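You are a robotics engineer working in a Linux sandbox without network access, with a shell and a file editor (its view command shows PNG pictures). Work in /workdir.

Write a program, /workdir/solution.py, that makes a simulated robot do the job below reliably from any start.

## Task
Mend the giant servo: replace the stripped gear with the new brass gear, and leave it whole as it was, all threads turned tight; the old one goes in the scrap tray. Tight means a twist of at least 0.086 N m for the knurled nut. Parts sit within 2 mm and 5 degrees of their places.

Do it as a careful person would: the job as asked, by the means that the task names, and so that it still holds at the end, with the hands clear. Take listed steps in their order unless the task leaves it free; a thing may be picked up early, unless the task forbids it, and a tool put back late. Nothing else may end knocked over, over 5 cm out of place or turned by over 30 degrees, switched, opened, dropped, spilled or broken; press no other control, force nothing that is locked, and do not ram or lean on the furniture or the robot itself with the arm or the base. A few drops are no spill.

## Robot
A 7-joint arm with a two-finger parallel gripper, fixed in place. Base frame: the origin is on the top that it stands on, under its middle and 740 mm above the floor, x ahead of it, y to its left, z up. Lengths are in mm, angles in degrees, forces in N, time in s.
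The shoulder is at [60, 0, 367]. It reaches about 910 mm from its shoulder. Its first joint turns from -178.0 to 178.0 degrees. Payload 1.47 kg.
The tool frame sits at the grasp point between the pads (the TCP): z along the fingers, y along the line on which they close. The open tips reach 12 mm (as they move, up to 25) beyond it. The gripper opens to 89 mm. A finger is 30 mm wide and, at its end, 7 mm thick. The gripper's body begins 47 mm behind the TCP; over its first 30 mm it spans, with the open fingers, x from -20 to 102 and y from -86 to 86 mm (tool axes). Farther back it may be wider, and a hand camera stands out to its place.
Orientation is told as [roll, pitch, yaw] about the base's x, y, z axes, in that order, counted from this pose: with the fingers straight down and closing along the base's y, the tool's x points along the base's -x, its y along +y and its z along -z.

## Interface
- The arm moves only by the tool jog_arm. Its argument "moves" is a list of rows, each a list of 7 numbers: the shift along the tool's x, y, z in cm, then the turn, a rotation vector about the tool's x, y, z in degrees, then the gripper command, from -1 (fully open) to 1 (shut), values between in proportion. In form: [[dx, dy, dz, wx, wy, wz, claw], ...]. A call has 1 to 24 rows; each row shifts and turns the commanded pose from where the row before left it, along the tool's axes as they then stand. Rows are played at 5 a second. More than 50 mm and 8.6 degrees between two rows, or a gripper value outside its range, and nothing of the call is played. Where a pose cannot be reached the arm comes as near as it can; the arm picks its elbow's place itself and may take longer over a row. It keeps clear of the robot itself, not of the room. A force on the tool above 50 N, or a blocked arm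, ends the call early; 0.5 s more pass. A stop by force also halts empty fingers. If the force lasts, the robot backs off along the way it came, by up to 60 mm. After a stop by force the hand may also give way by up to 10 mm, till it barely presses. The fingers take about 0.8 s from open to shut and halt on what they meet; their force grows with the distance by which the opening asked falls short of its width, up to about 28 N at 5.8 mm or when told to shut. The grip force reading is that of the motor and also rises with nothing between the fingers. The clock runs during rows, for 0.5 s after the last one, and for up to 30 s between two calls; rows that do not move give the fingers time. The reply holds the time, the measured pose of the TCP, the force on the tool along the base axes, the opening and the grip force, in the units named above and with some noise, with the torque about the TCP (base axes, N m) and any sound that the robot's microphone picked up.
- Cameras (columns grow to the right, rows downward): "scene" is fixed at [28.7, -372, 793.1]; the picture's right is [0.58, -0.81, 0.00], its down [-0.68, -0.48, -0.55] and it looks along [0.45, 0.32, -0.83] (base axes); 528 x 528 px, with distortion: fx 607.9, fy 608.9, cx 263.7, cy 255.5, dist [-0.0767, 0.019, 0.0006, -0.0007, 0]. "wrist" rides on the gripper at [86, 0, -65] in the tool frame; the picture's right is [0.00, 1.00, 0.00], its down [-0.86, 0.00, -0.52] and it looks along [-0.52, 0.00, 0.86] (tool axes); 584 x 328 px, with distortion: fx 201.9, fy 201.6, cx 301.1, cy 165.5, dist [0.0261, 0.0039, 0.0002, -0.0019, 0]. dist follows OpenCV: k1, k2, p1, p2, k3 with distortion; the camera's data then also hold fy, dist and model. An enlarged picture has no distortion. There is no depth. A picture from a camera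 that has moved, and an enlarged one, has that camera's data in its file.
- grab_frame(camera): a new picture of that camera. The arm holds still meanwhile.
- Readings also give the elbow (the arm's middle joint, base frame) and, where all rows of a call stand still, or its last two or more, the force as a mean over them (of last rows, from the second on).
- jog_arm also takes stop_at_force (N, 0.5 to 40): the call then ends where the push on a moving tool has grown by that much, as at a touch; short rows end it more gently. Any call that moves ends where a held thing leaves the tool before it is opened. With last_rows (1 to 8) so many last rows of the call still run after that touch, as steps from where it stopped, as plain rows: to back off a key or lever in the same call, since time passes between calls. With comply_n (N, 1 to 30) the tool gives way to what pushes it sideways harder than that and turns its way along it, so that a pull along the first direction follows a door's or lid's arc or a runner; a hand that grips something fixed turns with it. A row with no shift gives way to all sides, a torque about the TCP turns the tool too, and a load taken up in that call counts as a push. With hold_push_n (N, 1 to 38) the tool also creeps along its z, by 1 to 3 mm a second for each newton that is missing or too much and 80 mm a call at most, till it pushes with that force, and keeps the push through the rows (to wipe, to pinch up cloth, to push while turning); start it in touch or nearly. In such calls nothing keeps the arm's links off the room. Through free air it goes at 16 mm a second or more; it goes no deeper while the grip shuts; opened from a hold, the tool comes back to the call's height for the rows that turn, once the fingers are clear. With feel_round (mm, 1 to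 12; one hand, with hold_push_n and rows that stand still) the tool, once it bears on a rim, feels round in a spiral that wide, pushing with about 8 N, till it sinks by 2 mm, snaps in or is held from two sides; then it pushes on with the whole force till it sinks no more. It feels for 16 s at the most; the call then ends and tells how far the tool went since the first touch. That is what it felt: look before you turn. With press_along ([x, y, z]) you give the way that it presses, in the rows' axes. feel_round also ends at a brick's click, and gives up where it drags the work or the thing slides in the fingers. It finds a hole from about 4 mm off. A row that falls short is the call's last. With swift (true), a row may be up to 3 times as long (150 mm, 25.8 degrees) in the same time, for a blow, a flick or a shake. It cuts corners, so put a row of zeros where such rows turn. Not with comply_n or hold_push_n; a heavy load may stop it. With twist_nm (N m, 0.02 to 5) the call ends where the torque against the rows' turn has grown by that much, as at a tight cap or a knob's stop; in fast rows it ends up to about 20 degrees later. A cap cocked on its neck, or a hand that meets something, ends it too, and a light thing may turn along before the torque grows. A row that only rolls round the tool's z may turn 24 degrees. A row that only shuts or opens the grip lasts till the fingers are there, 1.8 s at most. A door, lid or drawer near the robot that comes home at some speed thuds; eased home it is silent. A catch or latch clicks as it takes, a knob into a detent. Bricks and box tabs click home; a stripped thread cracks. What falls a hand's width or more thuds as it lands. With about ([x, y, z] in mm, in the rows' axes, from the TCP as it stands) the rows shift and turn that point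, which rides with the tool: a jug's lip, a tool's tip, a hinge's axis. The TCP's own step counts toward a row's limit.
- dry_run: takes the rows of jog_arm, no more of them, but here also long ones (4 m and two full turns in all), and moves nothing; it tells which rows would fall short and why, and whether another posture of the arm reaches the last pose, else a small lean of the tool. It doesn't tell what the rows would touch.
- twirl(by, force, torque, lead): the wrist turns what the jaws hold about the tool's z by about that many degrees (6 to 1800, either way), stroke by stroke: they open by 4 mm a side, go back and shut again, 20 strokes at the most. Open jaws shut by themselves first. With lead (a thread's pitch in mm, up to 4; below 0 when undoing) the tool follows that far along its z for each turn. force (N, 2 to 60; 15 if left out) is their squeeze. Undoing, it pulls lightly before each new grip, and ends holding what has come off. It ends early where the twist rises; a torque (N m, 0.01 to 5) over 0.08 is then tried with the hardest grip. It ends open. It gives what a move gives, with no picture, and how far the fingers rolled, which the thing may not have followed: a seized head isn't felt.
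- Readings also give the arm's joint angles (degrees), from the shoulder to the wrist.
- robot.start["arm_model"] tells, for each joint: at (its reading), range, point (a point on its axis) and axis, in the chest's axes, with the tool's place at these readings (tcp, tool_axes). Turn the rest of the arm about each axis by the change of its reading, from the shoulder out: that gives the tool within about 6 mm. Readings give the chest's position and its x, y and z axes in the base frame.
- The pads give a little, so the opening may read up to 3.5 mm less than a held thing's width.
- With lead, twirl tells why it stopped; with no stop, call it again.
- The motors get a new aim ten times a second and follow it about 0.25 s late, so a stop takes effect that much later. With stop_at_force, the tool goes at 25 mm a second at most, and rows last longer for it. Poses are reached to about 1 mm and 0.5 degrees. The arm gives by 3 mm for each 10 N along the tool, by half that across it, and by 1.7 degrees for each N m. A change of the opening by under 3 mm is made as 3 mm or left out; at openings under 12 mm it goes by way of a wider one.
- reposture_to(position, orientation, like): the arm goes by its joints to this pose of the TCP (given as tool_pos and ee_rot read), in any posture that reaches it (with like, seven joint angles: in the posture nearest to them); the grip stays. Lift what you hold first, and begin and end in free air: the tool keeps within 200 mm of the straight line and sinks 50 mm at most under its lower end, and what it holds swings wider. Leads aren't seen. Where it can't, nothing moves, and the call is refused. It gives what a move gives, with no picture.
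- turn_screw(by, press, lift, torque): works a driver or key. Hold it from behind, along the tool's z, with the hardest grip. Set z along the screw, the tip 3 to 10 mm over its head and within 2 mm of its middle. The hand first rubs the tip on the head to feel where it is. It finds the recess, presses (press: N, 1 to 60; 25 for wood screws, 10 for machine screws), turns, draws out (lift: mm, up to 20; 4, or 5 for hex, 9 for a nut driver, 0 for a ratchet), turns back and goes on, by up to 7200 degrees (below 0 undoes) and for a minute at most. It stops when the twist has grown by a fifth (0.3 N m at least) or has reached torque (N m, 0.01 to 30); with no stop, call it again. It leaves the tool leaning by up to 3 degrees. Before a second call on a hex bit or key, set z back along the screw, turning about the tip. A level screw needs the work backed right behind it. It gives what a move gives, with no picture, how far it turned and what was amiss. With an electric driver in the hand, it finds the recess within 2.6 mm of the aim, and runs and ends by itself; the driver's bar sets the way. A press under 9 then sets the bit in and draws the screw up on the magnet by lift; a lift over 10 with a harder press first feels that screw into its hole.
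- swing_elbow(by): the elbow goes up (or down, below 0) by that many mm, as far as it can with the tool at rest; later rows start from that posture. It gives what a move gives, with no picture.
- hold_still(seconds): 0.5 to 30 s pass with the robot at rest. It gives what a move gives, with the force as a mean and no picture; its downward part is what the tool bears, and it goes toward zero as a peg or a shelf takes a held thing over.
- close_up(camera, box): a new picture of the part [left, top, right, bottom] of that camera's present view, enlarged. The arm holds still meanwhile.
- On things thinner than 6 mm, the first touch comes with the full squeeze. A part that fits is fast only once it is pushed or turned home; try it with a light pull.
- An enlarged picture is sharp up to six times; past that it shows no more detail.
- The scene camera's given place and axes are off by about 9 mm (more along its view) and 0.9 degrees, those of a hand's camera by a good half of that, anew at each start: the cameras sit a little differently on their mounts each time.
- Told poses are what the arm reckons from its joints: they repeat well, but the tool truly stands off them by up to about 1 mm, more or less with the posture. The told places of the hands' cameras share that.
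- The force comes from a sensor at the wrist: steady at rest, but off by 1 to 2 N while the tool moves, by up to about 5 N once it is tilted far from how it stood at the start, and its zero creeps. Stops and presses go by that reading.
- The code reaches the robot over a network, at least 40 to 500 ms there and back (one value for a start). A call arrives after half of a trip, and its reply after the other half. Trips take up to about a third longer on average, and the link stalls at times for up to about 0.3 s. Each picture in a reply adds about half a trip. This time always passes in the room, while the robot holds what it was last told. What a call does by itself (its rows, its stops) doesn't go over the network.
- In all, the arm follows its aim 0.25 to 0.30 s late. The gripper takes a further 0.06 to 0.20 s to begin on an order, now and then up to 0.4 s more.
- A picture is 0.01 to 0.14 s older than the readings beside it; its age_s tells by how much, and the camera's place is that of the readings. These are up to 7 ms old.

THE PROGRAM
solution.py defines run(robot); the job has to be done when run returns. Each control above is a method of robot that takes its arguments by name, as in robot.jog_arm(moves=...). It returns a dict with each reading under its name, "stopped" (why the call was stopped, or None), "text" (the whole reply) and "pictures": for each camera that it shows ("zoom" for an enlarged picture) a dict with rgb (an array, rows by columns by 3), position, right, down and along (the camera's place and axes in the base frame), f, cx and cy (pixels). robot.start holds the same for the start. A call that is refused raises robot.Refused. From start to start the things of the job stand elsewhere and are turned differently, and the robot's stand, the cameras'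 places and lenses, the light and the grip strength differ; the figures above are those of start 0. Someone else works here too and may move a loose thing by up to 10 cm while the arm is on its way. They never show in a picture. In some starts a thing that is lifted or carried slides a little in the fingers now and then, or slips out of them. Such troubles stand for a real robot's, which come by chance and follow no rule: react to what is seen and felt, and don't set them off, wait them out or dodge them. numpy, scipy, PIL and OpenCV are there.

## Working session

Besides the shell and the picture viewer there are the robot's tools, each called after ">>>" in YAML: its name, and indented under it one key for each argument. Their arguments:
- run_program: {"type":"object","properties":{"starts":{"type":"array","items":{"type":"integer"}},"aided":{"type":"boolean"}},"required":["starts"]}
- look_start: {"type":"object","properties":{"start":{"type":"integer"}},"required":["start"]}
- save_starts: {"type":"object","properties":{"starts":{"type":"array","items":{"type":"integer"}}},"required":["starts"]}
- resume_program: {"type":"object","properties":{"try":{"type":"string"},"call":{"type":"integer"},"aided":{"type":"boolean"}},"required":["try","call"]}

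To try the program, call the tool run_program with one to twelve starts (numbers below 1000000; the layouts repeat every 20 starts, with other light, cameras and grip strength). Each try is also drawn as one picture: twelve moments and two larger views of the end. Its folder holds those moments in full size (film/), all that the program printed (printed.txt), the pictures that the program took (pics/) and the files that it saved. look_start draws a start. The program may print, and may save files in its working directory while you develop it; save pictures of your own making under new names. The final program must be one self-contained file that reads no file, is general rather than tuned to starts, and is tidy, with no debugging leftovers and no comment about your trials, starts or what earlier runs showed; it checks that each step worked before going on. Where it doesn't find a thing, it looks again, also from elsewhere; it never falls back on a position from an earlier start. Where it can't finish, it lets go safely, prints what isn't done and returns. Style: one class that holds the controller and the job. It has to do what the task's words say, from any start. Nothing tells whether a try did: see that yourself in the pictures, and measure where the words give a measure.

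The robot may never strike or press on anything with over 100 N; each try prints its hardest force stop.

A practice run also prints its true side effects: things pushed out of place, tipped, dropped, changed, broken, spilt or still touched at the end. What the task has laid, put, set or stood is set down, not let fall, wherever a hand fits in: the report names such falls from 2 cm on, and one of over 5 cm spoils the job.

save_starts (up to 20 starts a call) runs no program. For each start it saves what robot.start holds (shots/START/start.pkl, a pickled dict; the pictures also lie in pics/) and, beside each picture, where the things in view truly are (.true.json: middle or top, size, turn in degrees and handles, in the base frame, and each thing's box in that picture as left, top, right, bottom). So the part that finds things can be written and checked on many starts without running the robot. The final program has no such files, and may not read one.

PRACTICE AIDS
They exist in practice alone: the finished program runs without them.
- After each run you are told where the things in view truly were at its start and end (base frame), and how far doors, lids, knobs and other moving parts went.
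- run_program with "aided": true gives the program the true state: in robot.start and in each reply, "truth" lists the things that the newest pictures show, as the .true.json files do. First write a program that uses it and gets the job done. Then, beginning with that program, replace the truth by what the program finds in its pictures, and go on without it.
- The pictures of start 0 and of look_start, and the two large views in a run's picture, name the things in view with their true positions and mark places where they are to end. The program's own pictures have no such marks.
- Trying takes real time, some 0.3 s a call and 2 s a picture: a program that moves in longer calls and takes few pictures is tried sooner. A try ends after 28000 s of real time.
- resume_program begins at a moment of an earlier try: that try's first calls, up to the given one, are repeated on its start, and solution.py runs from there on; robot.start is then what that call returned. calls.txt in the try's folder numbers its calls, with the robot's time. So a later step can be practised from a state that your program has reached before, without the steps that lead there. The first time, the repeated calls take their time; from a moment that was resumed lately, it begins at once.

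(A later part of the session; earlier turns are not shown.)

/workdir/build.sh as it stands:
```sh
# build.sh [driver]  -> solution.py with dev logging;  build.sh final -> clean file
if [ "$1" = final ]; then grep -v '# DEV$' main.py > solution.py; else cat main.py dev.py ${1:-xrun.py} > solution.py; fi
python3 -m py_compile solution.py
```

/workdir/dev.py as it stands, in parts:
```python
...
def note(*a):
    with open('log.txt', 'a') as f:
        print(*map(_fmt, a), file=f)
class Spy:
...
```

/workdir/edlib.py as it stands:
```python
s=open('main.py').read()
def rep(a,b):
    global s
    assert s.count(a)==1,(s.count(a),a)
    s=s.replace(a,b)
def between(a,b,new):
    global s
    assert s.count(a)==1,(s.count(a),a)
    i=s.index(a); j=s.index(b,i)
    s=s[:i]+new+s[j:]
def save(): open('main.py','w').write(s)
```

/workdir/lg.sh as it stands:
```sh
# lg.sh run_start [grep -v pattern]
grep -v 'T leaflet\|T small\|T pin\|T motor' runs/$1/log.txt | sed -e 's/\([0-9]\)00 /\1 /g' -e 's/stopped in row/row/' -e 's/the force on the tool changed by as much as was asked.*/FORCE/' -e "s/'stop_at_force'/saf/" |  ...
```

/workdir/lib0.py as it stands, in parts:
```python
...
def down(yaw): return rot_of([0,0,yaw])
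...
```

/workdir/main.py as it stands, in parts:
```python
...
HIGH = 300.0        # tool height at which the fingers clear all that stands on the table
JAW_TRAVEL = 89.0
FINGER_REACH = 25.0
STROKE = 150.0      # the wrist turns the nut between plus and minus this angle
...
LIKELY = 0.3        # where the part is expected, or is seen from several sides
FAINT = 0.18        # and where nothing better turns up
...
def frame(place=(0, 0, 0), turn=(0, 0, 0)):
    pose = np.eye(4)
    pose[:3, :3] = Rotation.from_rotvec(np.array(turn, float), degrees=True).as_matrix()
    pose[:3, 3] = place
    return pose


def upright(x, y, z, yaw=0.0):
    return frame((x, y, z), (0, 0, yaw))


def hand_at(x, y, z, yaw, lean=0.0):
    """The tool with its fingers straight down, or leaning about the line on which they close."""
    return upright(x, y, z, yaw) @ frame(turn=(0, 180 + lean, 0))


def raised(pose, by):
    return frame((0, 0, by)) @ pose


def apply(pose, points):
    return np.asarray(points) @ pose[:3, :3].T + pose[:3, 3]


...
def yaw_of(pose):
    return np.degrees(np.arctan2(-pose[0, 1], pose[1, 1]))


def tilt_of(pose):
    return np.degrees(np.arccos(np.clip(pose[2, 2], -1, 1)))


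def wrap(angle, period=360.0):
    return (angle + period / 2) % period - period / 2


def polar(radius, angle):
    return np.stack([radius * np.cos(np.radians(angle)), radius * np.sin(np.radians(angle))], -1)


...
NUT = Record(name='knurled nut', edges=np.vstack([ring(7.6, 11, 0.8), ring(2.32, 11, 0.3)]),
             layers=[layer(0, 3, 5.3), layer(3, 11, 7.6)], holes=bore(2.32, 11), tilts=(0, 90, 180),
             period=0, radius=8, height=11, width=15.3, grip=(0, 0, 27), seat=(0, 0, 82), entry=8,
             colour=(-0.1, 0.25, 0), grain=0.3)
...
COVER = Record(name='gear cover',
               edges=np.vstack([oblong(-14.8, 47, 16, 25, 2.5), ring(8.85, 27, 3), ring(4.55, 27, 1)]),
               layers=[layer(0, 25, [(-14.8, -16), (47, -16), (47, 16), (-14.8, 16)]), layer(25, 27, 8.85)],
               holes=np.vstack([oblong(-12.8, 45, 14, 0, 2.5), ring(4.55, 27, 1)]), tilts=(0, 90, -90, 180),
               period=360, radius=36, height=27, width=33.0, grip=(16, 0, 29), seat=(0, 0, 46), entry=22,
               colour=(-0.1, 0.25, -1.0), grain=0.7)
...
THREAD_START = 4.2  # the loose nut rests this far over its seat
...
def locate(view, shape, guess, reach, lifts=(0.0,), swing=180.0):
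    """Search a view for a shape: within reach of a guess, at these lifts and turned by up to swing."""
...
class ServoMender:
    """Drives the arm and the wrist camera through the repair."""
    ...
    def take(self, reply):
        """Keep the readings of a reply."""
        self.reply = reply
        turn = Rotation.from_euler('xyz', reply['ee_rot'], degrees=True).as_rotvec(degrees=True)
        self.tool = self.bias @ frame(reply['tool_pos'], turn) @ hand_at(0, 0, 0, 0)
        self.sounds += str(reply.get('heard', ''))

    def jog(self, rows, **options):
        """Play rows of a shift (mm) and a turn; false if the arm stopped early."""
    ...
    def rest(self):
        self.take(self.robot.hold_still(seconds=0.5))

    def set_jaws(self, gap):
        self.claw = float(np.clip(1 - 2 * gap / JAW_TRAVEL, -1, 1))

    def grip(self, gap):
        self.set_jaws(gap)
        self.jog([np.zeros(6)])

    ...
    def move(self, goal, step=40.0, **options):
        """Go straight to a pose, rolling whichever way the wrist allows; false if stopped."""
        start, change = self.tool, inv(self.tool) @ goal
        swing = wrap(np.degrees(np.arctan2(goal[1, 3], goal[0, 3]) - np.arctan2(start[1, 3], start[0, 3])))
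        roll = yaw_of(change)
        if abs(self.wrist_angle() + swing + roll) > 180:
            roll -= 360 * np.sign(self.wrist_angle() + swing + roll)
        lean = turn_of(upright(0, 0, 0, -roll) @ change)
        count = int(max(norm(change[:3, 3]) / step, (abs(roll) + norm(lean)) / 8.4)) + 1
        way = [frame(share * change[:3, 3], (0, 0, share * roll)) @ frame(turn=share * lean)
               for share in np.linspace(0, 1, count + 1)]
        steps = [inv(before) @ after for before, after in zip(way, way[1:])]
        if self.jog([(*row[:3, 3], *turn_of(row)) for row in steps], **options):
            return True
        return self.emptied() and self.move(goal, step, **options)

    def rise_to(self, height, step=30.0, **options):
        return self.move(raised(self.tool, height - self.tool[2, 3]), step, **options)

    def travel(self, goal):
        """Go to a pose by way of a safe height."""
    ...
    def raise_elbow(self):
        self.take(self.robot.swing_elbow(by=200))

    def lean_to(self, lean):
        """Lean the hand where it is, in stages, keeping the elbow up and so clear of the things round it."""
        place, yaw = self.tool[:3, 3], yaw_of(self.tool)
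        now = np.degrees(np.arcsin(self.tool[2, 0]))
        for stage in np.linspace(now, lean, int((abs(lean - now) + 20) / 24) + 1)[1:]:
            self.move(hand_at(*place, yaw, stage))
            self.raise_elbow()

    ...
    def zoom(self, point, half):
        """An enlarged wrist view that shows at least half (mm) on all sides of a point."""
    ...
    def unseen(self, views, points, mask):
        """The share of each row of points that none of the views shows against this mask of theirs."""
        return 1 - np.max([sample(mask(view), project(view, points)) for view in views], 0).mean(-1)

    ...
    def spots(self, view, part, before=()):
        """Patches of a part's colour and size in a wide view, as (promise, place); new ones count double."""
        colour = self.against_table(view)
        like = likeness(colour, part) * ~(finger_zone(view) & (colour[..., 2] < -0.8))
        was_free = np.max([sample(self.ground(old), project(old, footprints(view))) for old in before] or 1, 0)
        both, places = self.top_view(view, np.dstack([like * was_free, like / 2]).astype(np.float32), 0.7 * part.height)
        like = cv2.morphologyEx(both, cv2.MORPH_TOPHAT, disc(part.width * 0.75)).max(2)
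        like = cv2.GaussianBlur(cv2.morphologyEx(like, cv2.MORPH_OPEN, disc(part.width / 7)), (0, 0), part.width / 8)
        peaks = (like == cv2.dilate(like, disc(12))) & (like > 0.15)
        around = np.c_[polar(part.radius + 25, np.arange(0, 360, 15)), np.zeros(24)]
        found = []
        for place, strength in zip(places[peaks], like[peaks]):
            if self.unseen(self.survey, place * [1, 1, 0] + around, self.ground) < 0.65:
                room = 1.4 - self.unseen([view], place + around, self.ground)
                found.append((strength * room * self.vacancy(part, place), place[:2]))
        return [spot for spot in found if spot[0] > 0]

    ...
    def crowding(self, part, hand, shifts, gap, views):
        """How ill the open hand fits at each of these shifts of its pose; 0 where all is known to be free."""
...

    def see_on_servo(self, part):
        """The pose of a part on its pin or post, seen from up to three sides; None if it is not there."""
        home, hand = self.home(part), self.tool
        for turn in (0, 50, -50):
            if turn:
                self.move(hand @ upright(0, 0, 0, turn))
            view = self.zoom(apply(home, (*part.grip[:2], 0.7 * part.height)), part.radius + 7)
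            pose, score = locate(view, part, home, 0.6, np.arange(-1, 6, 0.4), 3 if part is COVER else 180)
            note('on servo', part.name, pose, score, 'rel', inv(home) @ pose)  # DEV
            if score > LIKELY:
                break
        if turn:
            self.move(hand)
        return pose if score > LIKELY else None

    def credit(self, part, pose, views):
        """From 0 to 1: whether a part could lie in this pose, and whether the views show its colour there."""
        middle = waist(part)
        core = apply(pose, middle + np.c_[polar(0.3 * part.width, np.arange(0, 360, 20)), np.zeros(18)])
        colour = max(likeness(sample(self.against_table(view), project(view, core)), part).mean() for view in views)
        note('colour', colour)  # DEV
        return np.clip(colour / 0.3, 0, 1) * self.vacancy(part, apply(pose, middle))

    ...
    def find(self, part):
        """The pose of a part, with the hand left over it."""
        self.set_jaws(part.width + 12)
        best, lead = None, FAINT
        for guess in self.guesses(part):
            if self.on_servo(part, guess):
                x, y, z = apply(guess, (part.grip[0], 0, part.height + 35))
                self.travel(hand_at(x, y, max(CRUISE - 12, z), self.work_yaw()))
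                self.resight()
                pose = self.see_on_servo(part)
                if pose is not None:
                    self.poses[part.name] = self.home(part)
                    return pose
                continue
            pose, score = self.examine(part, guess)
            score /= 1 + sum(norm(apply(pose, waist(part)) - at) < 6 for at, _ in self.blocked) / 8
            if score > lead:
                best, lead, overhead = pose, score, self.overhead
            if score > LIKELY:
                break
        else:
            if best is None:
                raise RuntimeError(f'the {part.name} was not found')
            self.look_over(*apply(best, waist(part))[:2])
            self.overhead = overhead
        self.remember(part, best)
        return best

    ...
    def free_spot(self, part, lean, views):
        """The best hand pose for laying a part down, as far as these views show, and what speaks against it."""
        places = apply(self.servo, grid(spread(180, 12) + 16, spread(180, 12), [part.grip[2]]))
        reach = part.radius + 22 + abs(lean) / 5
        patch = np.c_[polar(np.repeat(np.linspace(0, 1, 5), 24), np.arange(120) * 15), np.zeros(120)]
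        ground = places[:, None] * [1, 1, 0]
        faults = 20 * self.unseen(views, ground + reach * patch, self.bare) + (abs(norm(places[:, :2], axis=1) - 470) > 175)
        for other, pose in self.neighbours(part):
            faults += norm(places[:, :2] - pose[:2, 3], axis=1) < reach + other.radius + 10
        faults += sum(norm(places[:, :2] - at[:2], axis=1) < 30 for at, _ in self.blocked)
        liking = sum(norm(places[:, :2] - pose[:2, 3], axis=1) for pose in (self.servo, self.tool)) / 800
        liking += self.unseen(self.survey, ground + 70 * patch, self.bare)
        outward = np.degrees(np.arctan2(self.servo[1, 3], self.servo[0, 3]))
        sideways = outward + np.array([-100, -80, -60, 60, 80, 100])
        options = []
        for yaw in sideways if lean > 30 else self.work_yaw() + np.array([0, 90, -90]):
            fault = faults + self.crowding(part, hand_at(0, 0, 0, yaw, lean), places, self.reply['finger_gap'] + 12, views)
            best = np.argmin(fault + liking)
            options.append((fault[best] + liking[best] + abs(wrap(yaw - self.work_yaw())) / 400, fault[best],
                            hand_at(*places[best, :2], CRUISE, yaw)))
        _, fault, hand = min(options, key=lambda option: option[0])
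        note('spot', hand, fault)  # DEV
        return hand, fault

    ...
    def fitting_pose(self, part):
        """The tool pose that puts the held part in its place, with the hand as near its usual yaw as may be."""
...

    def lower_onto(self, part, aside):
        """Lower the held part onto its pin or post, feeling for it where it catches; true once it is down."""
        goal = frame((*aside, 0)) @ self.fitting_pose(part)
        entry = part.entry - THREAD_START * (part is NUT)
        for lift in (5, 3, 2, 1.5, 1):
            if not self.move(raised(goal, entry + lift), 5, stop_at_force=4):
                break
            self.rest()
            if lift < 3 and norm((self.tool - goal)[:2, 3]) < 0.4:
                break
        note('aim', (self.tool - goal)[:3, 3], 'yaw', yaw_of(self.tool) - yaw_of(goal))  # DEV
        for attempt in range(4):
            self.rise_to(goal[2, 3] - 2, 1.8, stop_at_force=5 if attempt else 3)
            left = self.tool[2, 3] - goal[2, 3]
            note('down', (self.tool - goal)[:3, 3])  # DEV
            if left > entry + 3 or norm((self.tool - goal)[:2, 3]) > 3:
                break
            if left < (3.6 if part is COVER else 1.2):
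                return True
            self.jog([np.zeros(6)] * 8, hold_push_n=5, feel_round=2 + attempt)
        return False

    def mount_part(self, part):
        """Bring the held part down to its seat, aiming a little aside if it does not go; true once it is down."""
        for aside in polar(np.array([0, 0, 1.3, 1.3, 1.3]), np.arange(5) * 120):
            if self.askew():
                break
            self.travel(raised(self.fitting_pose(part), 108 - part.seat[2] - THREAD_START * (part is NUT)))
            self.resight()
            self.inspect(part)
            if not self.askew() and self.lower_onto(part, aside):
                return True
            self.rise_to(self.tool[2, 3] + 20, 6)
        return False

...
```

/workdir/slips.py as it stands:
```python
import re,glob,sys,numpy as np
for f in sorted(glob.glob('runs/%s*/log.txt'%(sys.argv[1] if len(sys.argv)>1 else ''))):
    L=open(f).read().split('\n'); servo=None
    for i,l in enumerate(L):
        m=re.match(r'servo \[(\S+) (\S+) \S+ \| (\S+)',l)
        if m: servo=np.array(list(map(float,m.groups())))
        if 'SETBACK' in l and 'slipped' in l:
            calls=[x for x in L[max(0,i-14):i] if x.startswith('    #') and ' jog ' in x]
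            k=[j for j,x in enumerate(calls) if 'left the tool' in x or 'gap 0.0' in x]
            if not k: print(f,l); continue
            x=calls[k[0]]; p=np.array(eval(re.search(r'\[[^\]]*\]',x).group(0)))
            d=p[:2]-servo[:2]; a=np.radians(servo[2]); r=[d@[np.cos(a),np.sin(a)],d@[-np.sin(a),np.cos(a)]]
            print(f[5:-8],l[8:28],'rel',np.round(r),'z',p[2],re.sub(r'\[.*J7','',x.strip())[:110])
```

```bash
cd /workdir; cat > edit5.py <<'EOF'
from edlib import *
rep('''    def lean_to(self, lean):''','''    def straighten(self):
        """Bring the arm back to its plain posture if it has drifted: with the wrist flipped it reaches less far."""
        if abs(self.reply['joint angles'][4]) > 25:
            self.raise_elbow()
        twist, bend = self.reply['joint angles'][4:6]
        if bend < 0 or abs(twist) > 70:
            note('FLIPPED', np.array(self.reply['joint angles']))  # DEV
            pose, bearing = self.tool, bearing_of(self.tool)
            self.rise_to(HIGH)
            self.move(hand_at(*polar(450, bearing), HIGH + 100, yaw_of(pose)))
            plain = [bearing, 0, 0, 100, 0, 80, np.clip(wrap(bearing + 180 - yaw_of(pose)), -170, 170)]
            with suppress(self.robot.Refused):
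                self.take(self.robot.reposture_to(position=self.reply['tool_pos'], orientation=self.reply['ee_rot'],
                                                  like=[float(angle) for angle in plain]))
            self.move(raised(pose, HIGH - pose[2, 3]))

    def lean_to(self, lean):''')
rep('''def tilt_of(pose):''','''def bearing_of(pose):
    return np.degrees(np.arctan2(pose[1, 3], pose[0, 3]))


def tilt_of(pose):''')
rep('''        swing = wrap(np.degrees(np.arctan2(goal[1, 3], goal[0, 3]) - np.arctan2(start[1, 3], start[0, 3])))
''','''        swing = wrap(bearing_of(goal) - bearing_of(start))
''')
rep('''        outward = np.degrees(np.arctan2(self.servo[1, 3], self.servo[0, 3]))
        sideways = outward + np.array([-100, -80, -60, 60, 80, 100])
''','''        sideways = bearing_of(self.servo) + np.array([-100, -80, -60, 60, 80, 100])
''')
rep('''        self.set_jaws(part.width + 12)
        best, lead = None, FAINT
''','''        self.set_jaws(part.width + 12)
        self.straighten()
        best, lead = None, FAINT
''')
rep("(abs(norm(places[:, :2], axis=1) - 470) > 175)","(abs(norm(places[:, :2], axis=1) - 490) > 155)")
between('''    def see_on_servo(self, part):''','''    def credit(self''','''    def glance(self, part):
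        """The pose of a part on its pin or post, as one view shows it; None if it does not."""
        home = self.home(part)
        view = self.zoom(apply(home, (*part.grip[:2], 0.7 * part.height)), part.radius + 7)
        pose, score = locate(view, part, home, 0.6, np.arange(-1, 9, 0.4), 3 if part is COVER else 180)
        note('on servo', part.name, pose, score, 'rel', inv(home) @ pose)  # DEV
        return pose if score > LIKELY else None

    def see_on_servo(self, part):
        """The pose of a part on its pin or post, seen from up to three sides; None if it is not there."""
        hand, pose = self.tool, self.glance(part)
        for turn in (50, -50):
            if pose is None:
                self.move(hand @ upright(0, 0, 0, turn))
                pose = self.glance(part)
                self.move(hand)
        return pose

''')
between('''    def lower_onto(self, part, aside):''','''    def mount_part(self''','''    def lower_onto(self, part, aside):
        """Lower the held part onto its pin or post, feeling for it where it catches; true once it is down.

        A part that has slid in the fingers is down before the hand is, so one that seems stuck is looked at.
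        """
        goal = frame((*aside, 0)) @ self.fitting_pose(part)
        entry, slack = part.entry - THREAD_START * (part is NUT), 3.6 if part is COVER else 1.2
        for lift in (5, 3, 2, 1.5, 1):
            if not self.move(raised(goal, entry + lift), 5, stop_at_force=4):
                break
            self.rest()
            if lift < 3 and norm((self.tool - goal)[:2, 3]) < 0.4:
                break
        note('aim', (self.tool - goal)[:3, 3], 'yaw', yaw_of(self.tool) - yaw_of(goal))  # DEV
        for attempt in range(4):
            self.rise_to(goal[2, 3] - 2, 1.8, stop_at_force=5 if attempt else 3)
            left = self.tool[2, 3] - goal[2, 3]
            note('down', (self.tool - goal)[:3, 3])  # DEV
            if left > entry + 8 or norm((self.tool - goal)[:2, 3]) > 5:
                break
            seen = self.glance(part) if attempt and left > slack else None
            if left < slack or (seen is not None and (seen - goal @ self.held)[2, 3] < slack):
                return True
            self.jog([np.zeros(6)] * 8, hold_push_n=5, feel_round=2 + attempt)
        return False

''')
rep("            if self.unseen(self.survey, place * [1, 1, 0] + around, self.ground) < 0.65:","            if norm(place[:2]) < REACH and self.unseen(self.survey, place * [1, 1, 0] + around, self.ground) < 0.65:")
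rep("JAW_TRAVEL = 89.0\n","REACH = 765.0       # how far out the straight hand gets to the table\nJAW_TRAVEL = 89.0\n")
save()
EOF
python3 edit5.py; grep -n "left > entry" main.py; sed -n '/=== pick brass/,/=== pick output/p' <(bash lg.sh 029_start68 200) | grep -v ' T ' | sed -n '14,50p' | cut -c1-200
```

```text
1152:            if left > entry + 8 or norm((self.tool - goal)[:2, 3]) > 5:
    #178 close_up wrist real 392 
in hand brass gear was [-0.03, 0.01, 29.5] now [-0.19, -0.15, 29.5] yaw -0.407 0.851 full [-1.13, 0.08, 30.21] [-0.71, -0.4, -0.47] 0.857
    #179 313.9 jog 14  [480.9, -152.6, 138.2] [0.0, -0.1, -178.1] F [-0.2, 0.1, -0.9] Tz 0.0 gap 20.9 27.9 J7 -8.8 E 632.0   
    #180 close_up wrist real 397 
resight [-0.15, 0.1] 0.644
    #181 close_up wrist real 398 
in hand brass gear was [-0.19, -0.15, 29.5] now [-0.16, -0.23, 29.5] yaw -0.105 0.822 full [-1.65, 0.04, 30.87] [-0.79, 0.35, -0.22] 0.842
    #182 317.8 jog 8 {saf: 4} [481.7, -150.8, 102.7] [-0.3, -0.4, -178.0] F [-0.3, 0.2, -1.0] Tz 0.0 gap 20.9 27.5 J7 -5.1 E 617.0   
    #183 319.1 hol 0 {'seconds': 0.5} [481.5, -150.6, 102.5] [-0.3, -0.5, -178.0] F [-0.38, 0.22, -0.87] Tz 0.0 gap 20.9 28.2 J7 -5.2 E 616.0   
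    #184 320.1 jog 1 {saf: 4} [480.4, -151.7, 100.4] [0.0, -0.1, -178.0] F [-0.4, 0.3, -1.0] Tz 0.0 gap 20.9 27.5 J7 -4.7 E 616.0   
    #185 321.5 hol 0 {'seconds': 0.5} [480.6, -151.5, 100.5] [0.0, -0.1, -178.0] F [-0.39, 0.31, -0.95] Tz 0.0 gap 20.9 28.1 J7 -4.7 E 616.0   
    #186 322.5 jog 1 {saf: 4} [480.6, -151.7, 99.4] [0.0, -0.1, -178.0] F [-0.2, 0.2, -1.0] Tz 0.0 gap 20.9 27.9 J7 -4.6 E 616.0   
    #187 323.9 hol 0 {'seconds': 0.5} [480.7, -151.6, 99.4] [0.0, -0.1, -178.0] F [-0.25, 0.24, -0.91] Tz 0.0 gap 20.9 27.6 J7 -4.6 E 616.0   
    #188 324.9 jog 1 {saf: 4} [481.5, -150.8, 99.4] [-0.3, -0.4, -178.0] F [-0.4, 0.3, -1.0] Tz 0.0 gap 20.9 27.6 J7 -4.9 E 615.0   
    #189 326.3 hol 0 {'seconds': 0.5} [481.3, -150.7, 99.3] [-0.3, -0.5, -178.0] F [-0.33, 0.26, -0.93] Tz 0.0 gap 20.9 27.7 J7 -4.9 E 615.0   
    #190 327.4 jog 1 {saf: 4} [481.4, -152.4, 98.2] [-0.3, -0.5, -178.0] F [-0.2, 0.2, -0.8] Tz 0.0 gap 20.9 28.1 J7 -4.9 E 614.0   
    #191 328.7 hol 0 {'seconds': 0.5} [481.4, -152.3, 98.3] [-0.3, -0.5, -178.0] F [-0.19, 0.21, -0.93] Tz 0.0 gap 20.9 27.7 J7 -4.9 E 614.0   
aim [0.34, -0.97, 19.8] yaw -0.026
    #192 330.2 jog 13 {saf: 3} [481.3, -152.3, 97.1] [-0.3, -0.5, -178.0] F [-0.3, 0.4, -0.4] Tz 0.0 gap 20.9 27.9 J7 -4.8 E 614.0  row 3: FORCE
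down [0.24, -0.97, 18.6]
    #193 347.6 jog 8 {'hold_push_n': 5, 'feel_round': 2} [480.6, -155.6, 92.0] [0.0, -0.2, -178.4] F [-0.43, -0.13, 3.82] Tz -0.010 gap 20.9 27.7 J7 -4.9 E 612.0 {'the tool went since the first touch'
    #194 349.2 jog 9 {saf: 5} [480.1, -156.0, 92.2] [-0.1, -0.4, -178.0] F [0.2, -1.2, -0.2] Tz -0.010 gap 20.9 28.2 J7 -5.4 E 612.0  row 3: FORCE
down [-0.96, -4.67, 13.7]
    #195 350.8 jog 4  [479.9, -154.0, 112.2] [-0.1, -0.4, -177.9] F [0.1, 0.4, -1.0] Tz 0.0 gap 20.9 27.6 J7 -7.6 E 622.1   
    #196 351.9 jog 1  [479.3, -154.3, 134.4] [-0.2, -0.6, -177.5] F [0.1, 0.4, -1.1] Tz 0.0 gap 20.9 27.9 J7 -10.6 E 630.9   
    #197 353.0 jog 1  [481.8, -151.0, 138.1] [-0.2, -0.5, -177.9] F [-0.1, 0.2, -1.2] Tz -0.010 gap 20.9 27.7 J7 -10.0 E 632.0   
    #198 close_up wrist real 442 
resight [0.03, -0.23] 0.642
    #199 close_up wrist real 443 
in hand brass gear was [-0.16, -0.23, 29.5] now [-0.16, -0.02, 29.5] yaw -1.816 0.745 full [-2.16, -0.22, 30.79] [0.91, -1.76, 0.39] 0.774
    #2 356.6 jog 8 {saf: 4} [480.3, -151.6, 101.6] [0.0, 0.3, -176.4] F [-0.2, 0.2, -1.0] Tz 0.0 gap 20.9 28.2 J7 -7.7 E 617.9   
    #201 358.0 hol 0 {'seconds': 0.5} [480.3, -151.5, 101.9] [0.0, 0.3, -176.4] F [-0.13, 0.21, -1.0] Tz 0.0 gap 20.9 28.7 J7 -7.7 E 617.9   
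    #202 359.2 jog 1 {saf: 4} [481.5, -151.7, 100.1] [0.0, -0.7, -176.2] F [-0.2, 0.3, -1.1] Tz 0.0 gap 20.9 27.7 J7 -7.5 E 615.8   
    #203 360.6 hol 0 {'seconds': 0.5} [481.5, -151.8, 100.3] [0.0, -0.7, -176.2] F [-0.24, 0.31, -1.04] Tz 0.0 gap 20.9 27.5 J7 -7.5 E 615.8   
    #204 361.6 jog 1 {saf: 4} [481.4, -151.6, 100.2] [-0.4, -0.3, -176.2] F [-0.2, 0.2, -1.0] Tz 0.0 gap 20.9 28.1 J7 -8.1 E 616.1   
    #205 363.0 hol 0 {'seconds': 0.5} [481.4, -151.9, 100.2] [-0.4, -0.4, -176.2] F [-0.21, 0.25, -1.04] Tz 0.0 gap 20.9 28.1 J7 -8.1 E 616.1   
    #206 364.0 jog 1 {saf: 4} [480.4, -150.9, 98.8] [-0.1, 0.0, -176.2] F [-0.2, 0.3, -1.2] Tz -0.010 gap 20.9 27.7 J7 -7.5 E 617.0   
```

```bash
cd /workdir; python3 - <<'EOF'
from edlib import *
rep("if left > entry + 8 or norm((self.tool - goal)[:2, 3]) > 5:","if left > entry + 3 or norm((self.tool - goal)[:2, 3]) > 3:")
save()
EOF
cat > e6.py <<'EOF'

def run(robot):
    m = ServoMender.__new__(ServoMender)
    m.robot = Spy(robot); m.claw = 0.0; m.sounds = ''; m.bias = np.eye(4); m.part = None
    m.take(robot.hold_still(seconds=0.5))
    def show(t): print(t, m.reply['time'], m.reply['tool_pos'], m.reply['ee_rot'], m.reply['joint angles'], m.reply['elbow'], 'short' in m.reply['text'])
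    show('start')
    m.straighten(); show('straight')
    m.travel(hand_at(642, -217, 135, 0)); show('move')
    m.straighten(); show('straight')
    m.move(hand_at(642, -217, 135, 179)); show('move')
    m.move(hand_at(720, -237, 135, 179)); show('move')
    m.move(hand_at(720, -237, 60, 179)); show('move')
    m.move(hand_at(760, -237, 60, 179)); show('move')
EOF
bash build.sh e6.py
```

```text
(no output)
```

>>> resume_program:
  try: "029_start65"
  call: 240
  aided: true

```text
start 65: the program ran to its end; ended at 420 s after 11 calls; force stops 0; side effects: none; picture: runs/031_start65/film.png
truly, at the start (base frame, mm): brass gear middle [495.0, -21.0, 8.0], turned -89.0 degrees; round servo horn middle [414.0, -102.0, 78.0], turned 0.0 degrees; gear cover middle [430.0, -102.0, 60.0], turned 0.0 degrees; knurled nut middle [414.0, -102.0, 87.0], turned 0.0 degrees; scrap tray top [430.0, 98.0, 4.0], turned 0.0 degrees
truly, at the end (base frame, mm): round servo horn middle [299.0, 17.0, 4.0], turned 1.0 degrees; gear cover middle [642.0, -216.0, 14.0], turned 1.0 degrees; knurled nut middle [525.0, -162.0, 6.0], turned 149.0 degrees; stripped gear middle [428.0, 97.0, 12.0], turned -90.0 degrees; scrap tray top [430.0, 98.0, 4.0], turned 0.0 degrees; small battery light middle [730.0, -82.0, 50.0], turned 98.0 degrees
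start 395.6 [598.7, -210.9, 134.6] [0.0, -0.9, 2.3] [-31.9, 86.3, 79.5, 27.2, 101.1, -87.7, -7.5] [336.0, -111.1, 377.0] False
straight 410.2 [598.8, -211.3, 301.6] [0.0, -1.0, 2.2] [-32.1, 21.8, 12.6, 93.4, -4.8, 64.4, 159.4] [198.9, -73.2, 620.0] False
move 412.0 [641.6, -216.5, 133.8] [0.0, 0.2, 0.2] [-26.6, 42.7, 7.8, 88.7, -7.1, 49.2, 163.7] [275.0, -100.1, 546.9] False
straight 412.0 [641.6, -216.5, 133.8] [0.0, 0.2, 0.2] [-26.6, 42.7, 7.8, 88.7, -7.1, 49.2, 163.7] [275.0, -100.1, 546.9] False
move 417.0 [641.8, -216.6, 137.2] [0.0, 0.3, 178.8] [-51.5, 50.9, 41.5, 87.2, -38.0, 56.3, 2.1] [243.9, -176.2, 521.0] False
move 418.3 [720.3, -236.5, 134.2] [-0.1, 0.2, 178.9] [-36.9, 67.2, 37.1, 52.7, -36.3, 69.4, -5.0] [307.9, -146.9, 441.9] False
move 419.3 [720.3, -237.1, 62.0] [-0.1, -0.1, 179.2] [-35.1, 74.6, 34.2, 49.9, -36.9, 64.1, -5.7] [317.9, -145.0, 403.0] False
move 420.3 [740.7, -236.8, 58.5] [-0.1, -0.1, 179.3] [-23.9, 88.8, 31.5, 18.6, -32.6, 75.5, -13.3] [340.0, -94.1, 327.9] True
```

```bash
cd /workdir; cat d2.py; cat brief.py; python3 brief.py 028 | cut -c1-330 | head -60
```

```text
TRUE = {'horn': 'round servo horn'}
def truth_of(m, part):
    return m.robot.truth.get(TRUE.get(part.name, part.name), {}).get('k')

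def spill(m, part, rng, lean):
    hand, _ = m.free_spot(part, 0, m.survey)
    x, y = hand[:2, 3]
    yaw = np.degrees(np.arctan2(y, x)) - 80
    m.travel(hand_at(x, y, CRUISE, yaw))
    m.remember(part, m.tool @ m.held)
    m.part = None
    m.lean_to(lean)
    m.grip(70)
    m.rest()
    m.lean_to(0)

def run(robot):
    m = ServoMender(Spy(robot)); rng = np.random.default_rng(int(abs(m.tool[:3, 3]).sum() * 1000) + int(m.camera.light.sum()))
    m.get_bearings()
    for part in (NUT, HORN, COVER, OUTPUT, STRIPPED, BRASS):
        spills, passes = 0, 0
        for k in range(8):
            if m.reply['time'] > 1500: return
            try:
                pose = m.find(part)
                note('FOUND', part.name, apply(pose, (part.grip[0], 0, part.height / 2)), tilt_of(pose), 'truth', truth_of(m, part))
                if tilt_of(pose) < 5 and (passes or spills > 2):
                    break
                m.pick(part, pose)
                if m.askew():
                    passes += 1
                    m.park(part)
                else:
                    spills += 1
                    spill(m, part, rng, rng.uniform(50, 80))
            except RuntimeError as e:
                note('SETBACK', e)
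                if 'not found' in str(e): break
        note('RESULT', part.name, 'spills', spills, 'passes', passes, 'truth', truth_of(m, part))
    m.stand_clear()
import re,sys,glob
for f in sorted(glob.glob('runs/%s*/log.txt'%sys.argv[1])):
    out=[]; t=0; E=999
    for l in open(f):
        m=re.match(r'\s+#\d+ ([\d.]+) ',l)
        if m: t=float(m[1])
        m=re.search(r' E ([\d.]+)',l)
        if m: E=min(E,float(m[1]))
        if l.startswith('FOUND'):
            m=re.match(r'FOUND (.*?) (\[.*?\]) (\S+) truth \((\[.*?\]), \S+ (\S+)\)',l)
            if not m: out.append('F?'); continue
            import numpy as np
            e=np.linalg.norm((np.array(eval(m[2]))-eval(m[4]))[:2]); tl=float(m[3]); tt=float(m[5])
            out.append('%.0f'%tl+('(true %.0f)'%tt if abs(tl-tt)>6 else '')+('!%.0fmm'%e if e>4 else ''))
        elif l.startswith('set down'): out.append('>L%s'%re.search(r'lean (\S+?)\.',l)[1])
        elif l.startswith('SETBACK'): out.append('[%s]'%' '.join(l.split()[-4:]))
        elif l.startswith('RESULT'): out.append('= %s t%.0f\n  '%(l.split()[1],t))
        elif 'T leaflet' in l: out.append('LEAF')
        elif 'was blocked' in l: out.append('BLOCKED')
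        elif 'SHORT' in l: out.append('SHORT')
    print(f[5:-8],'min elbow',E,'\n  ',*out)
028_start41 min elbow 345.1 
   LEAF 0 90 >L68 0 = knurled t241
   0 180 [could not be gripped] 180!11mm [could not be gripped] 180 [could not be gripped] 180 [could not be gripped] 180!5mm [out of the fingers] 180 [out of the fingers] 180 >L68 = horn t556
   0 180(true 169) >L68 180 >L68 90 >L68 0 = gear t925
   0 58 >L-28 58 >L-28 58 >L-28 58 >L-28 58 >L57 0 = output t1300
   0 90 >L68 0 = stripped t1471
   0
028_start42 min elbow 291.9 
   LEAF 0 90 >L-28 0 = knurled t234
   0 0 90 SHORT SHORT SHORT >L68 0 = horn t391
   0 0 LEAF [could not be gripped] 0 >L0 0 = gear t579
   0 SHORT SHORT SHORT SHORT 58 SHORT SHORT SHORT SHORT SHORT SHORT SHORT [could not be gripped] SHORT SHORT SHORT 58 SHORT SHORT SHORT SHORT SHORT SHORT SHORT [could not be gripped] SHORT SHORT SHORT 58 SHORT SHORT SHORT SHORT SHORT SHORT [could not be gripped] SHORT SHORT SHORT 58 SHORT SHORT SHORT SHORT SHORT SHORT [could not
   0 133 >L68 133 >L68 133 >L-28 133 >L68 90 >L-28 32 >L31 0 = stripped t1345
   0 32 >L31 0 = brass t1470
  
028_start43 min elbow 253.0 
   LEAF 0 90 >L68 180 >L68 90 >L-28 0 = knurled t338
   0 0 90 >L68 0 = horn t510
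   0 SHORT SHORT 0 SHORT SHORT >L0 0 = gear t631
   0 SHORT SHORT SHORT SHORT SHORT SHORT LEAF SHORT SHORT SHORT 90!596mm SHORT SHORT SHORT SHORT SHORT SHORT SHORT [could not be gripped] SHORT SHORT SHORT SHORT SHORT SHORT SHORT SHORT SHORT SHORT SHORT SHORT SHORT 90 >L68 0 = output t1395
   0 0 SHORT 90 >L68
028_start44 min elbow 374.1 
   LEAF 0 0 SHORT SHORT SHORT SHORT SHORT [nut was not found] = knurled t534
   0 0 0 0 = horn t692
   0 180 >L68 180 >L68 90 >L68 0 = gear t1089
   0 90 >L68 0 = output t1239
   0 32 >L31 0 = stripped t1362
   0 133 >L68 32 >L31
028_start48 min elbow 291.9 
   LEAF 0 0 SHORT SHORT SHORT SHORT SHORT 0(true 90)!231mm [where it was seen] SHORT SHORT SHORT SHORT SHORT LEAF SHORT 90 >L68 0 = knurled t645
   0 0 180 LEAF SHORT SHORT SHORT SHORT >L68 180 SHORT SHORT SHORT >L68 180(true 166) [could not be gripped] 180(true 165) [out of the fingers] 180 [out of the fingers] 0 = horn t983
   0 90!15mm >L-28 0 = gear t1143
   0 119 >L68 58 >L-28 58 >L58 0 = output t1406
   0 32 >L30
028_start50 min elbow 387.9 
   LEAF 0 90 >L-28 0 = knurled t214
   0 0 90 >L68 0 = horn t368
   0 90 >L68 0 = gear t555
   0 58 >L18 58 >L54 58 >L57 0 = output t842
   0 90 LEAF [could not be gripped] 90 LEAF LEAF >L-28 32 >L32 0 = stripped t1065
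   0 32 >L6 32 >L31 0 = brass t1229
  
```

```bash
cd /workdir; grep -h '^plan\|^spot \|^set down\|SETBACK\|^servo' runs/028_start41/log.txt | cut -c1-200 | sed -n '1p;5,50p'
```

```text
servo [464.25 -102.23 0.00 | 0.3 t0.0] 0.650
spot [599.51 6.50 135.00 | -72.4 t180.0] 0.038
set down [596.53 17.03 1.59 | -162.3 t21.7] lean 68.000 landing 25.139 [-22.2, 81.2, 4.4, 54.0, 44.1, 96.1, -144.2]
spot [563.68 -30.00 135.00 | -179.7 t180.0] 0.000
plan [572.50 130.52 9.00 | -180.0 t180.0] hand [575.80 125.97 31.62 | 126.0 t152.0] middle in hand [8.23, 0.0, 27.46] gap 43.626 cost 1.250
SETBACK the horn could not be gripped
plan [561.53 128.76 9.00 | -180.0 t180.0] hand [559.98 127.36 31.62 | 42.0 t152.0] middle in hand [11.35, 0.0, 25.81] gap 43.756 cost 0.679
SETBACK the horn could not be gripped
plan [569.42 129.63 9.00 | -180.0 t180.0] hand [568.02 128.07 31.62 | 48.0 t152.0] middle in hand [11.35, -0.0, 25.81] gap 43.756 cost 0.777
SETBACK the horn could not be gripped
plan [578.25 130.39 9.00 | -180.0 t180.0] hand [577.02 128.70 31.62 | 54.0 t152.0] middle in hand [11.35, 0.0, 25.81] gap 43.626 cost 0.705
SETBACK the horn could not be gripped
plan [588.12 132.32 10.00 | -180.0 t180.0] hand [588.12 132.87 32.62 | 90.0 t152.0] middle in hand [13.69, 0.0, 24.56] gap 43.800 cost 0.135
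SETBACK the horn slipped out of the fingers
plan [570.24 57.19 9.00 | -180.0 t180.0] hand [569.83 57.56 31.62 | 138.0 t152.0] middle in hand [13.69, -0.0, 24.56] gap 43.756 cost 0.320
SETBACK the horn slipped out of the fingers
plan [565.84 47.66 9.00 | -180.0 t180.0] hand [565.46 48.08 31.62 | 132.0 t152.0] middle in hand [13.69, 0.0, 24.56] gap 43.756 cost 0.213
spot [359.10 76.90 135.00 | -112.5 t180.0] 0.075
spot [347.10 76.84 135.00 | -112.5 t180.0] 0.075
set down [357.12 100.35 24.65 | -119.0 t83.9] lean 68.000 landing 25.145 [52.6, 87.7, -50.1, 151.0, 136.2, 137.1, -168.7]
spot [383.73 17.00 135.00 | -179.7 t180.0] 0.008
plan [385.88 -27.77 28.00 | 103.0 t180.0] hand [381.68 -45.16 35.00 | 13.0 t180.0] middle in hand [-8.0, 0.0, 19.5] gap 74.000 cost 0.196
spot [360.90 -199.12 135.00 | 87.5 t180.0] 0.102
spot [360.90 -199.12 135.00 | 87.5 t180.0] 0.070
set down [345.36 -203.65 28.35 | 177.1 t111.6] lean 68.000 landing 33.910 [126.0, -63.7, -132.8, 139.0, -110.8, 110.5, 175.6]
plan [379.35 -237.81 27.00 | 2.0 t180.0] hand [363.08 -230.37 34.00 | -88.0 t180.0] middle in hand [-8.0, 0.0, 19.5] gap 74.000 cost 0.807
spot [360.90 -199.12 135.00 | 87.5 t180.0] 0.102
spot [360.83 -187.12 135.00 | 87.5 t180.0] 0.214
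set down [344.07 -191.86 26.71 | 178.2 t112.2] lean 68.000 landing 33.795 [124.6, -67.8, -130.3, 138.9, -111.9, 115.0, 175.2]
plan [342.58 -181.13 16.00 | -0.0 t90.0] hand [358.58 -201.63 35.50 | 90.0 t180.0] middle in hand [-8.0, 0.0, 19.5] gap 74.000 cost 1.813
spot [360.90 -199.12 135.00 | 87.5 t180.0] 0.102
spot [360.83 -187.12 135.00 | 87.5 t180.0] 0.188
set down [344.73 -197.53 6.88 | -2.0 t21.9] lean 68.000 landing 32.847 [40.7, 52.7, -33.7, 138.9, -68.1, 41.2, 175.5]
spot [563.83 -29.85 135.00 | -179.7 t180.0] 0.000
plan [577.81 -142.53 5.83 | -97.0 t58.0] hand [574.47 -142.12 32.43 | 173.0 t180.0] middle in hand [-8.0, -0.0, 19.5] gap 36.400 cost 1.530
spot [588.54 -161.72 135.00 | -179.7 t180.0] 0.000
spot [576.54 -161.78 135.00 | -179.7 t180.0] 0.010
set down [567.24 -162.46 4.27 | -89.4 t30.1] lean -28.000 landing 30.063 [-5.3, 62.5, -13.8, 71.9, 5.3, 73.8, -17.9]
plan [566.24 -161.33 5.83 | -90.0 t58.0] hand [562.88 -161.33 32.43 | 180.0 t180.0] middle in hand [-8.0, 0.0, 19.5] gap 36.400 cost 1.467
spot [588.54 -161.72 135.00 | -179.7 t180.0] 0.000
spot [576.54 -161.78 135.00 | -179.7 t180.0] 0.010
set down [566.99 -162.25 4.29 | -90.3 t29.9] lean -28.000 landing 30.096 [-5.9, 62.2, -12.9, 72.2, 4.5, 73.6, -17.0]
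plan [565.42 -162.68 5.83 | -86.0 t58.0] hand [562.07 -162.91 32.43 | -176.0 t180.0] middle in hand [-8.0, 0.0, 19.5] gap 36.400 cost 1.490
spot [588.54 -161.72 135.00 | -179.7 t180.0] 0.000
spot [588.54 -161.72 135.00 | -179.7 t180.0] 0.000
set down [578.77 -162.04 3.75 | -89.3 t29.8] lean -28.000 landing 30.096 [-7.0, 64.5, -11.3, 67.3, 3.0, 75.8, -16.6]
plan [576.80 -160.45 5.83 | -86.0 t58.0] hand [573.45 -160.68 32.43 | -176.0 t180.0] middle in hand [-8.0, 0.0, 19.5] gap 36.400 cost 1.480
```

View /workdir/runs/029_start61/film.png

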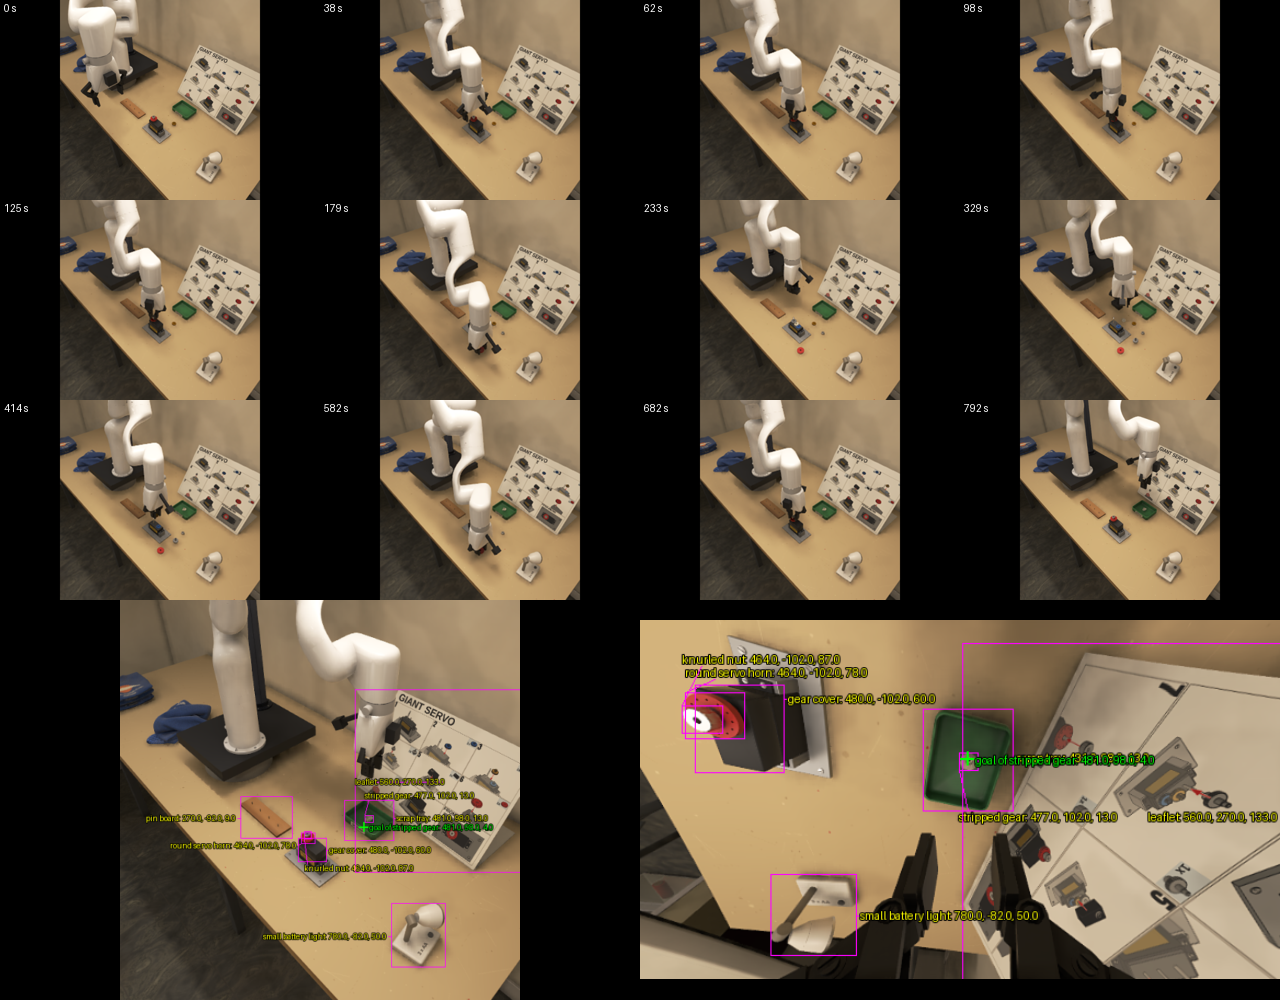

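```bash
cd /workdir; python3 - <<'EOF'
from edlib import *
rep('''            fault = faults + self.crowding(part, hand_at(0, 0, 0, yaw, lean), places, self.reply['finger_gap'] + 12, views)
''','''            hands = [hand_at(0, 0, 0, yaw, lean)] + [hand_at(0, 0, 0, yaw + 180)] * int(lean < 0)
            fault = faults + sum(self.crowding(part, hand, places, gap, views) for hand in hands)
''')
rep('''        options = []
        for yaw in sideways''','''        gap, options = self.reply['finger_gap'] + 12, []
        for yaw in sideways''')
save()
EOF
python3 slips.py 2>&1 | grep -v '^02[678]' | cut -c1-170; bash lg.sh 029_start61 200 > /tmp/l61; for n in $(grep -n 'SETBACK' /tmp/l61 | cut -d: -f1); do sed -n "$((n-14)),$((n+14))p" /tmp/l61 | sed -e 's/F \[.*gap/gap/' | cut -c1-150; echo ....; done
```

```text
020_start10 the stripped gear sl rel [ -9. 123.] z 140.2 #142 203.900 jog 6   -22.500 {'heard': 'thud'} stopped in row 4: the held thing left the tool; the commanded p
020_start10 the stripped gear sl rel [12. 87.] z 139.1 #163 231.000 jog 24   -73.200 {'heard': 'thud'} stopped in row 6: the held thing left the tool; the commanded 
020_start13 the output gear slip rel [-79.  19.] z 139.2 #125 200.400 jog 11   -63.100 {'heard': 'thud'} stopped in row 11: the held thing left the tool; the commanded
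022_start18 the knurled nut slip rel [10.  8.] z 135.3 #340 624.500 jog 4   -15.900 {'heard': 'thud'} stopped in row 4: the held thing left the tool; the commanded p
022_start2 the brass gear slipp rel [-156.   77.] z 134.6 #169 257.100 jog 4   121.800  stopped in row 4: the held thing left the tool; the commanded pose is now the me
025_start32 the stripped gear sl rel [-26. 201.] z 134.2 #155 244.200 jog 6   -0.400 {'heard': 'thud'} stopped in row 6: the held thing left the tool; the commanded po
029_start61 the gear cover slipp rel [-97. 108.] z 135.1 #120 197.500 jog 4   1.000 E 663.900 {'heard': 'thud'} stopped in row 4: the held thing left the tool; the com
029_start61 the stripped gear sl rel [-21. 203.] z 135.6 #172 287.200 jog 6   16.900 E 649.000  stopped in row 6: the held thing left the tool; the commanded pose is n
    #117 193.2 jog 5  [480.8, -102.5, 99.9] [-0.2, -0.3, 179.1] gap 33.2 27.8 J7 -13.9 E 626.0 {'heard': 'pop'}  
        T output gear [464.0, -102.0, 65.0] 2.0 0
        T gear cover [481.0, -103.0, 84.0] 0.0 0
    #118 194.3 jog 2  [480.4, -102.4, 134.9] [-0.2, -0.3, 179.1] gap 33.2 28.2 J7 -13.6 E 640.0   
        T gear cover [480.0, -102.0, 120.0] 0.0 0
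    #119 close_up wrist real 243 
        T gear cover [480.0, -102.0, 119.0] 0.0 0
        T stripped gear [481.0, -102.0, 57.0] 0.0 0
in hand gear cover was [-15.64, 0.04, 29.21] now [-15.29, -0.04, 29.21] yaw 0.056 0.758 full [-17.54, -0.19, 30.64] [0.19, 0.04, 0.7] 0.784
spot [409.51 7.29 135.00 | 179.4 t180.0] 0.002
    #120 197.5 jog 4  [368.4, 7.1, 135.1] [0.0, -0.1, 179.5] gap 0.0 21.3 J7 1.0 E 663.9 {'heard': 'thud'} row 4: the held thing left the tool; the co
        T gear cover [337.0, 8.0, 14.0] 16.0 0
    #121 199.0 jog 1  [368.4, 7.0, 135.0] [0.0, -0.1, 179.5] gap 45.1 0.1 J7 0.9 E 664.0   
    #122 199.9 jog 1  [368.4, 7.0, 135.0] [0.0, -0.1, 179.5] gap 45.1 0.1 J7 0.9 E 664.0   
SETBACK the gear cover slipped out of the fingers
    #123 202.8 jog 11  [368.7, 7.4, 135.1] [-0.1, -0.1, 89.4] gap 45.1 0.1 J7 89.6 E 663.9   
    #124 close_up wrist real 254 
examine gear cover [322.30 5.04 0.00 | 15.4 t0.0] 0.703 lie [323.24 2.69 6.00 | 17.0 t0.0] 0.672
colour 1.172
=== pick gear cover
    #125 grab_frame wrist real 284 
stands scrap tray [484.66 101.98 0.00 | 180.0 t0.0] pin board [269.68 -86.47 0.00 | 178.5 t0.0]
plan [322.30 5.04 0.00 | 15.4 t0.0] hand [337.72 9.30 29.00 | -164.6 t180.0] middle in hand [0.0, -0.0, 16.5] gap 44.0 cost 0.186
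    #126 224.3 jog 13  [338.1, 8.2, 135.3] [0.0, 0.0, -164.5] gap 45.1 0.0 J7 -13.6 E 665.0   
    #127 225.6 jog 3  [337.7, 8.7, 64.9] [0.0, -0.1, -164.7] gap 45.1 0.0 J7 -14.2 E 647.9   
    #128 close_up wrist real 290 
near [322.51 4.56 0.00 | 15.5 t0.0] 0.855
    #129 227.9 jog 6 {saf: 4} [338.4, 7.6, 35.3] [0.0, 0.0, -164.7] gap 45.1 0.1 J7 -14.4 E 628.0   
    #130 229.2 jog 3 {saf: 4} [337.3, 8.7, 28.4] [0.0, 0.0, -164.7] gap 45.1 0.2 J7 -14.3 E 623.0   
....
    #167 281.8 jog 1  [480.5, -102.0, 79.5] [0.2, 0.1, 179.3] gap 20.5 28.0 J7 -14.9 E 617.8   
    #168 283.3 jog 4  [480.8, -101.9, 101.7] [0.2, 0.1, 179.3] gap 20.5 27.7 J7 -14.5 E 628.0   
        T stripped gear [481.0, -102.0, 80.0] 0.0 0
    #169 284.4 jog 2  [480.8, -102.1, 134.9] [0.3, -0.3, 179.3] gap 20.5 27.6 J7 -13.6 E 640.1   
        T stripped gear [481.0, -102.0, 112.0] 0.0 1
    #170 close_up wrist real 366 
in hand stripped gear was [0.75, -0.02, 30.1] now [0.96, -0.12, 30.1] yaw -0.316 0.685 full [-0.95, 0.1, 31.79] [-1.16, -0.29, -0.78] 0.705
    #171 grab_frame wrist real 368 
stands pin board [270.02 -88.60 0.00 | 179.4 t0.0]
    #172 287.2 jog 6  [445.4, 101.7, 135.6] [0.1, 0.0, 179.3] gap 0.0 23.0 J7 16.9 E 649.0  row 6: the held thing left the tool; the commanded pose is
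        T stripped gear [456.0, -30.0, 9.0] 2.0 34
    #173 288.5 jog 1  [445.5, 101.6, 135.6] [0.0, 0.0, 179.3] gap 32.1 0.0 J7 16.8 E 649.0   
        T stripped gear [456.0, -31.0, 9.0] 4.0 33
    #174 289.4 jog 1  [445.5, 101.6, 135.6] [0.0, 0.0, 179.3] gap 32.1 0.0 J7 16.8 E 649.0   
SETBACK the stripped gear slipped out of the fingers
    #175 293.5 jog 17  [445.8, 102.1, 136.0] [0.1, 0.1, 44.2] gap 32.1 0.0 J7 148.6 E 649.1   
    #176 close_up wrist real 375 
examine stripped gear [432.98 108.72 0.00 | 14.8 t0.0] 0.085 lie [435.11 94.86 11.80 | -22.0 t32.0] 0.043
colour 0.004
colour 0.000
    #177 298.2 jog 6  [445.0, 101.6, 299.5] [0.1, 0.0, 44.4] gap 32.1 0.0 J7 151.8 E 664.1   
    #178 302.3 jog 17  [407.1, 102.2, 299.4] [0.1, 0.2, 179.2] gap 32.1 0.0 J7 24.5 E 659.1   
    #179 grab_frame wrist real 384 
stands scrap tray [479.15 98.75 0.00 | 180.0 t0.0] pin board [269.15 -88.00 0.00 | -0.0 t0.0]
spots [1.06, 321.65, 18.5] [0.84, 453.65, -29.5] [0.76, 336.65, 249.5] [0.7, 489.65, -137.5] [0.39, 416.15, 104.0] [0.37, 467.15, 149.0]
    #180 307.9 jog 6  [321.8, 17.8, 134.9] [0.1, -0.1, 179.4] gap 32.1 0.1 J7 18.1 E 661.0   
    #181 close_up wrist real 393 
examine stripped gear [328.59 22.94 0.00 | 6.5 t0.0] 0.227 lie [329.91 18.57 15.70 | 60.0 t133.0] 0.171
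colour 0.990
....
```

```bash
cd /workdir; bash build.sh
```

```text
(no output)
```

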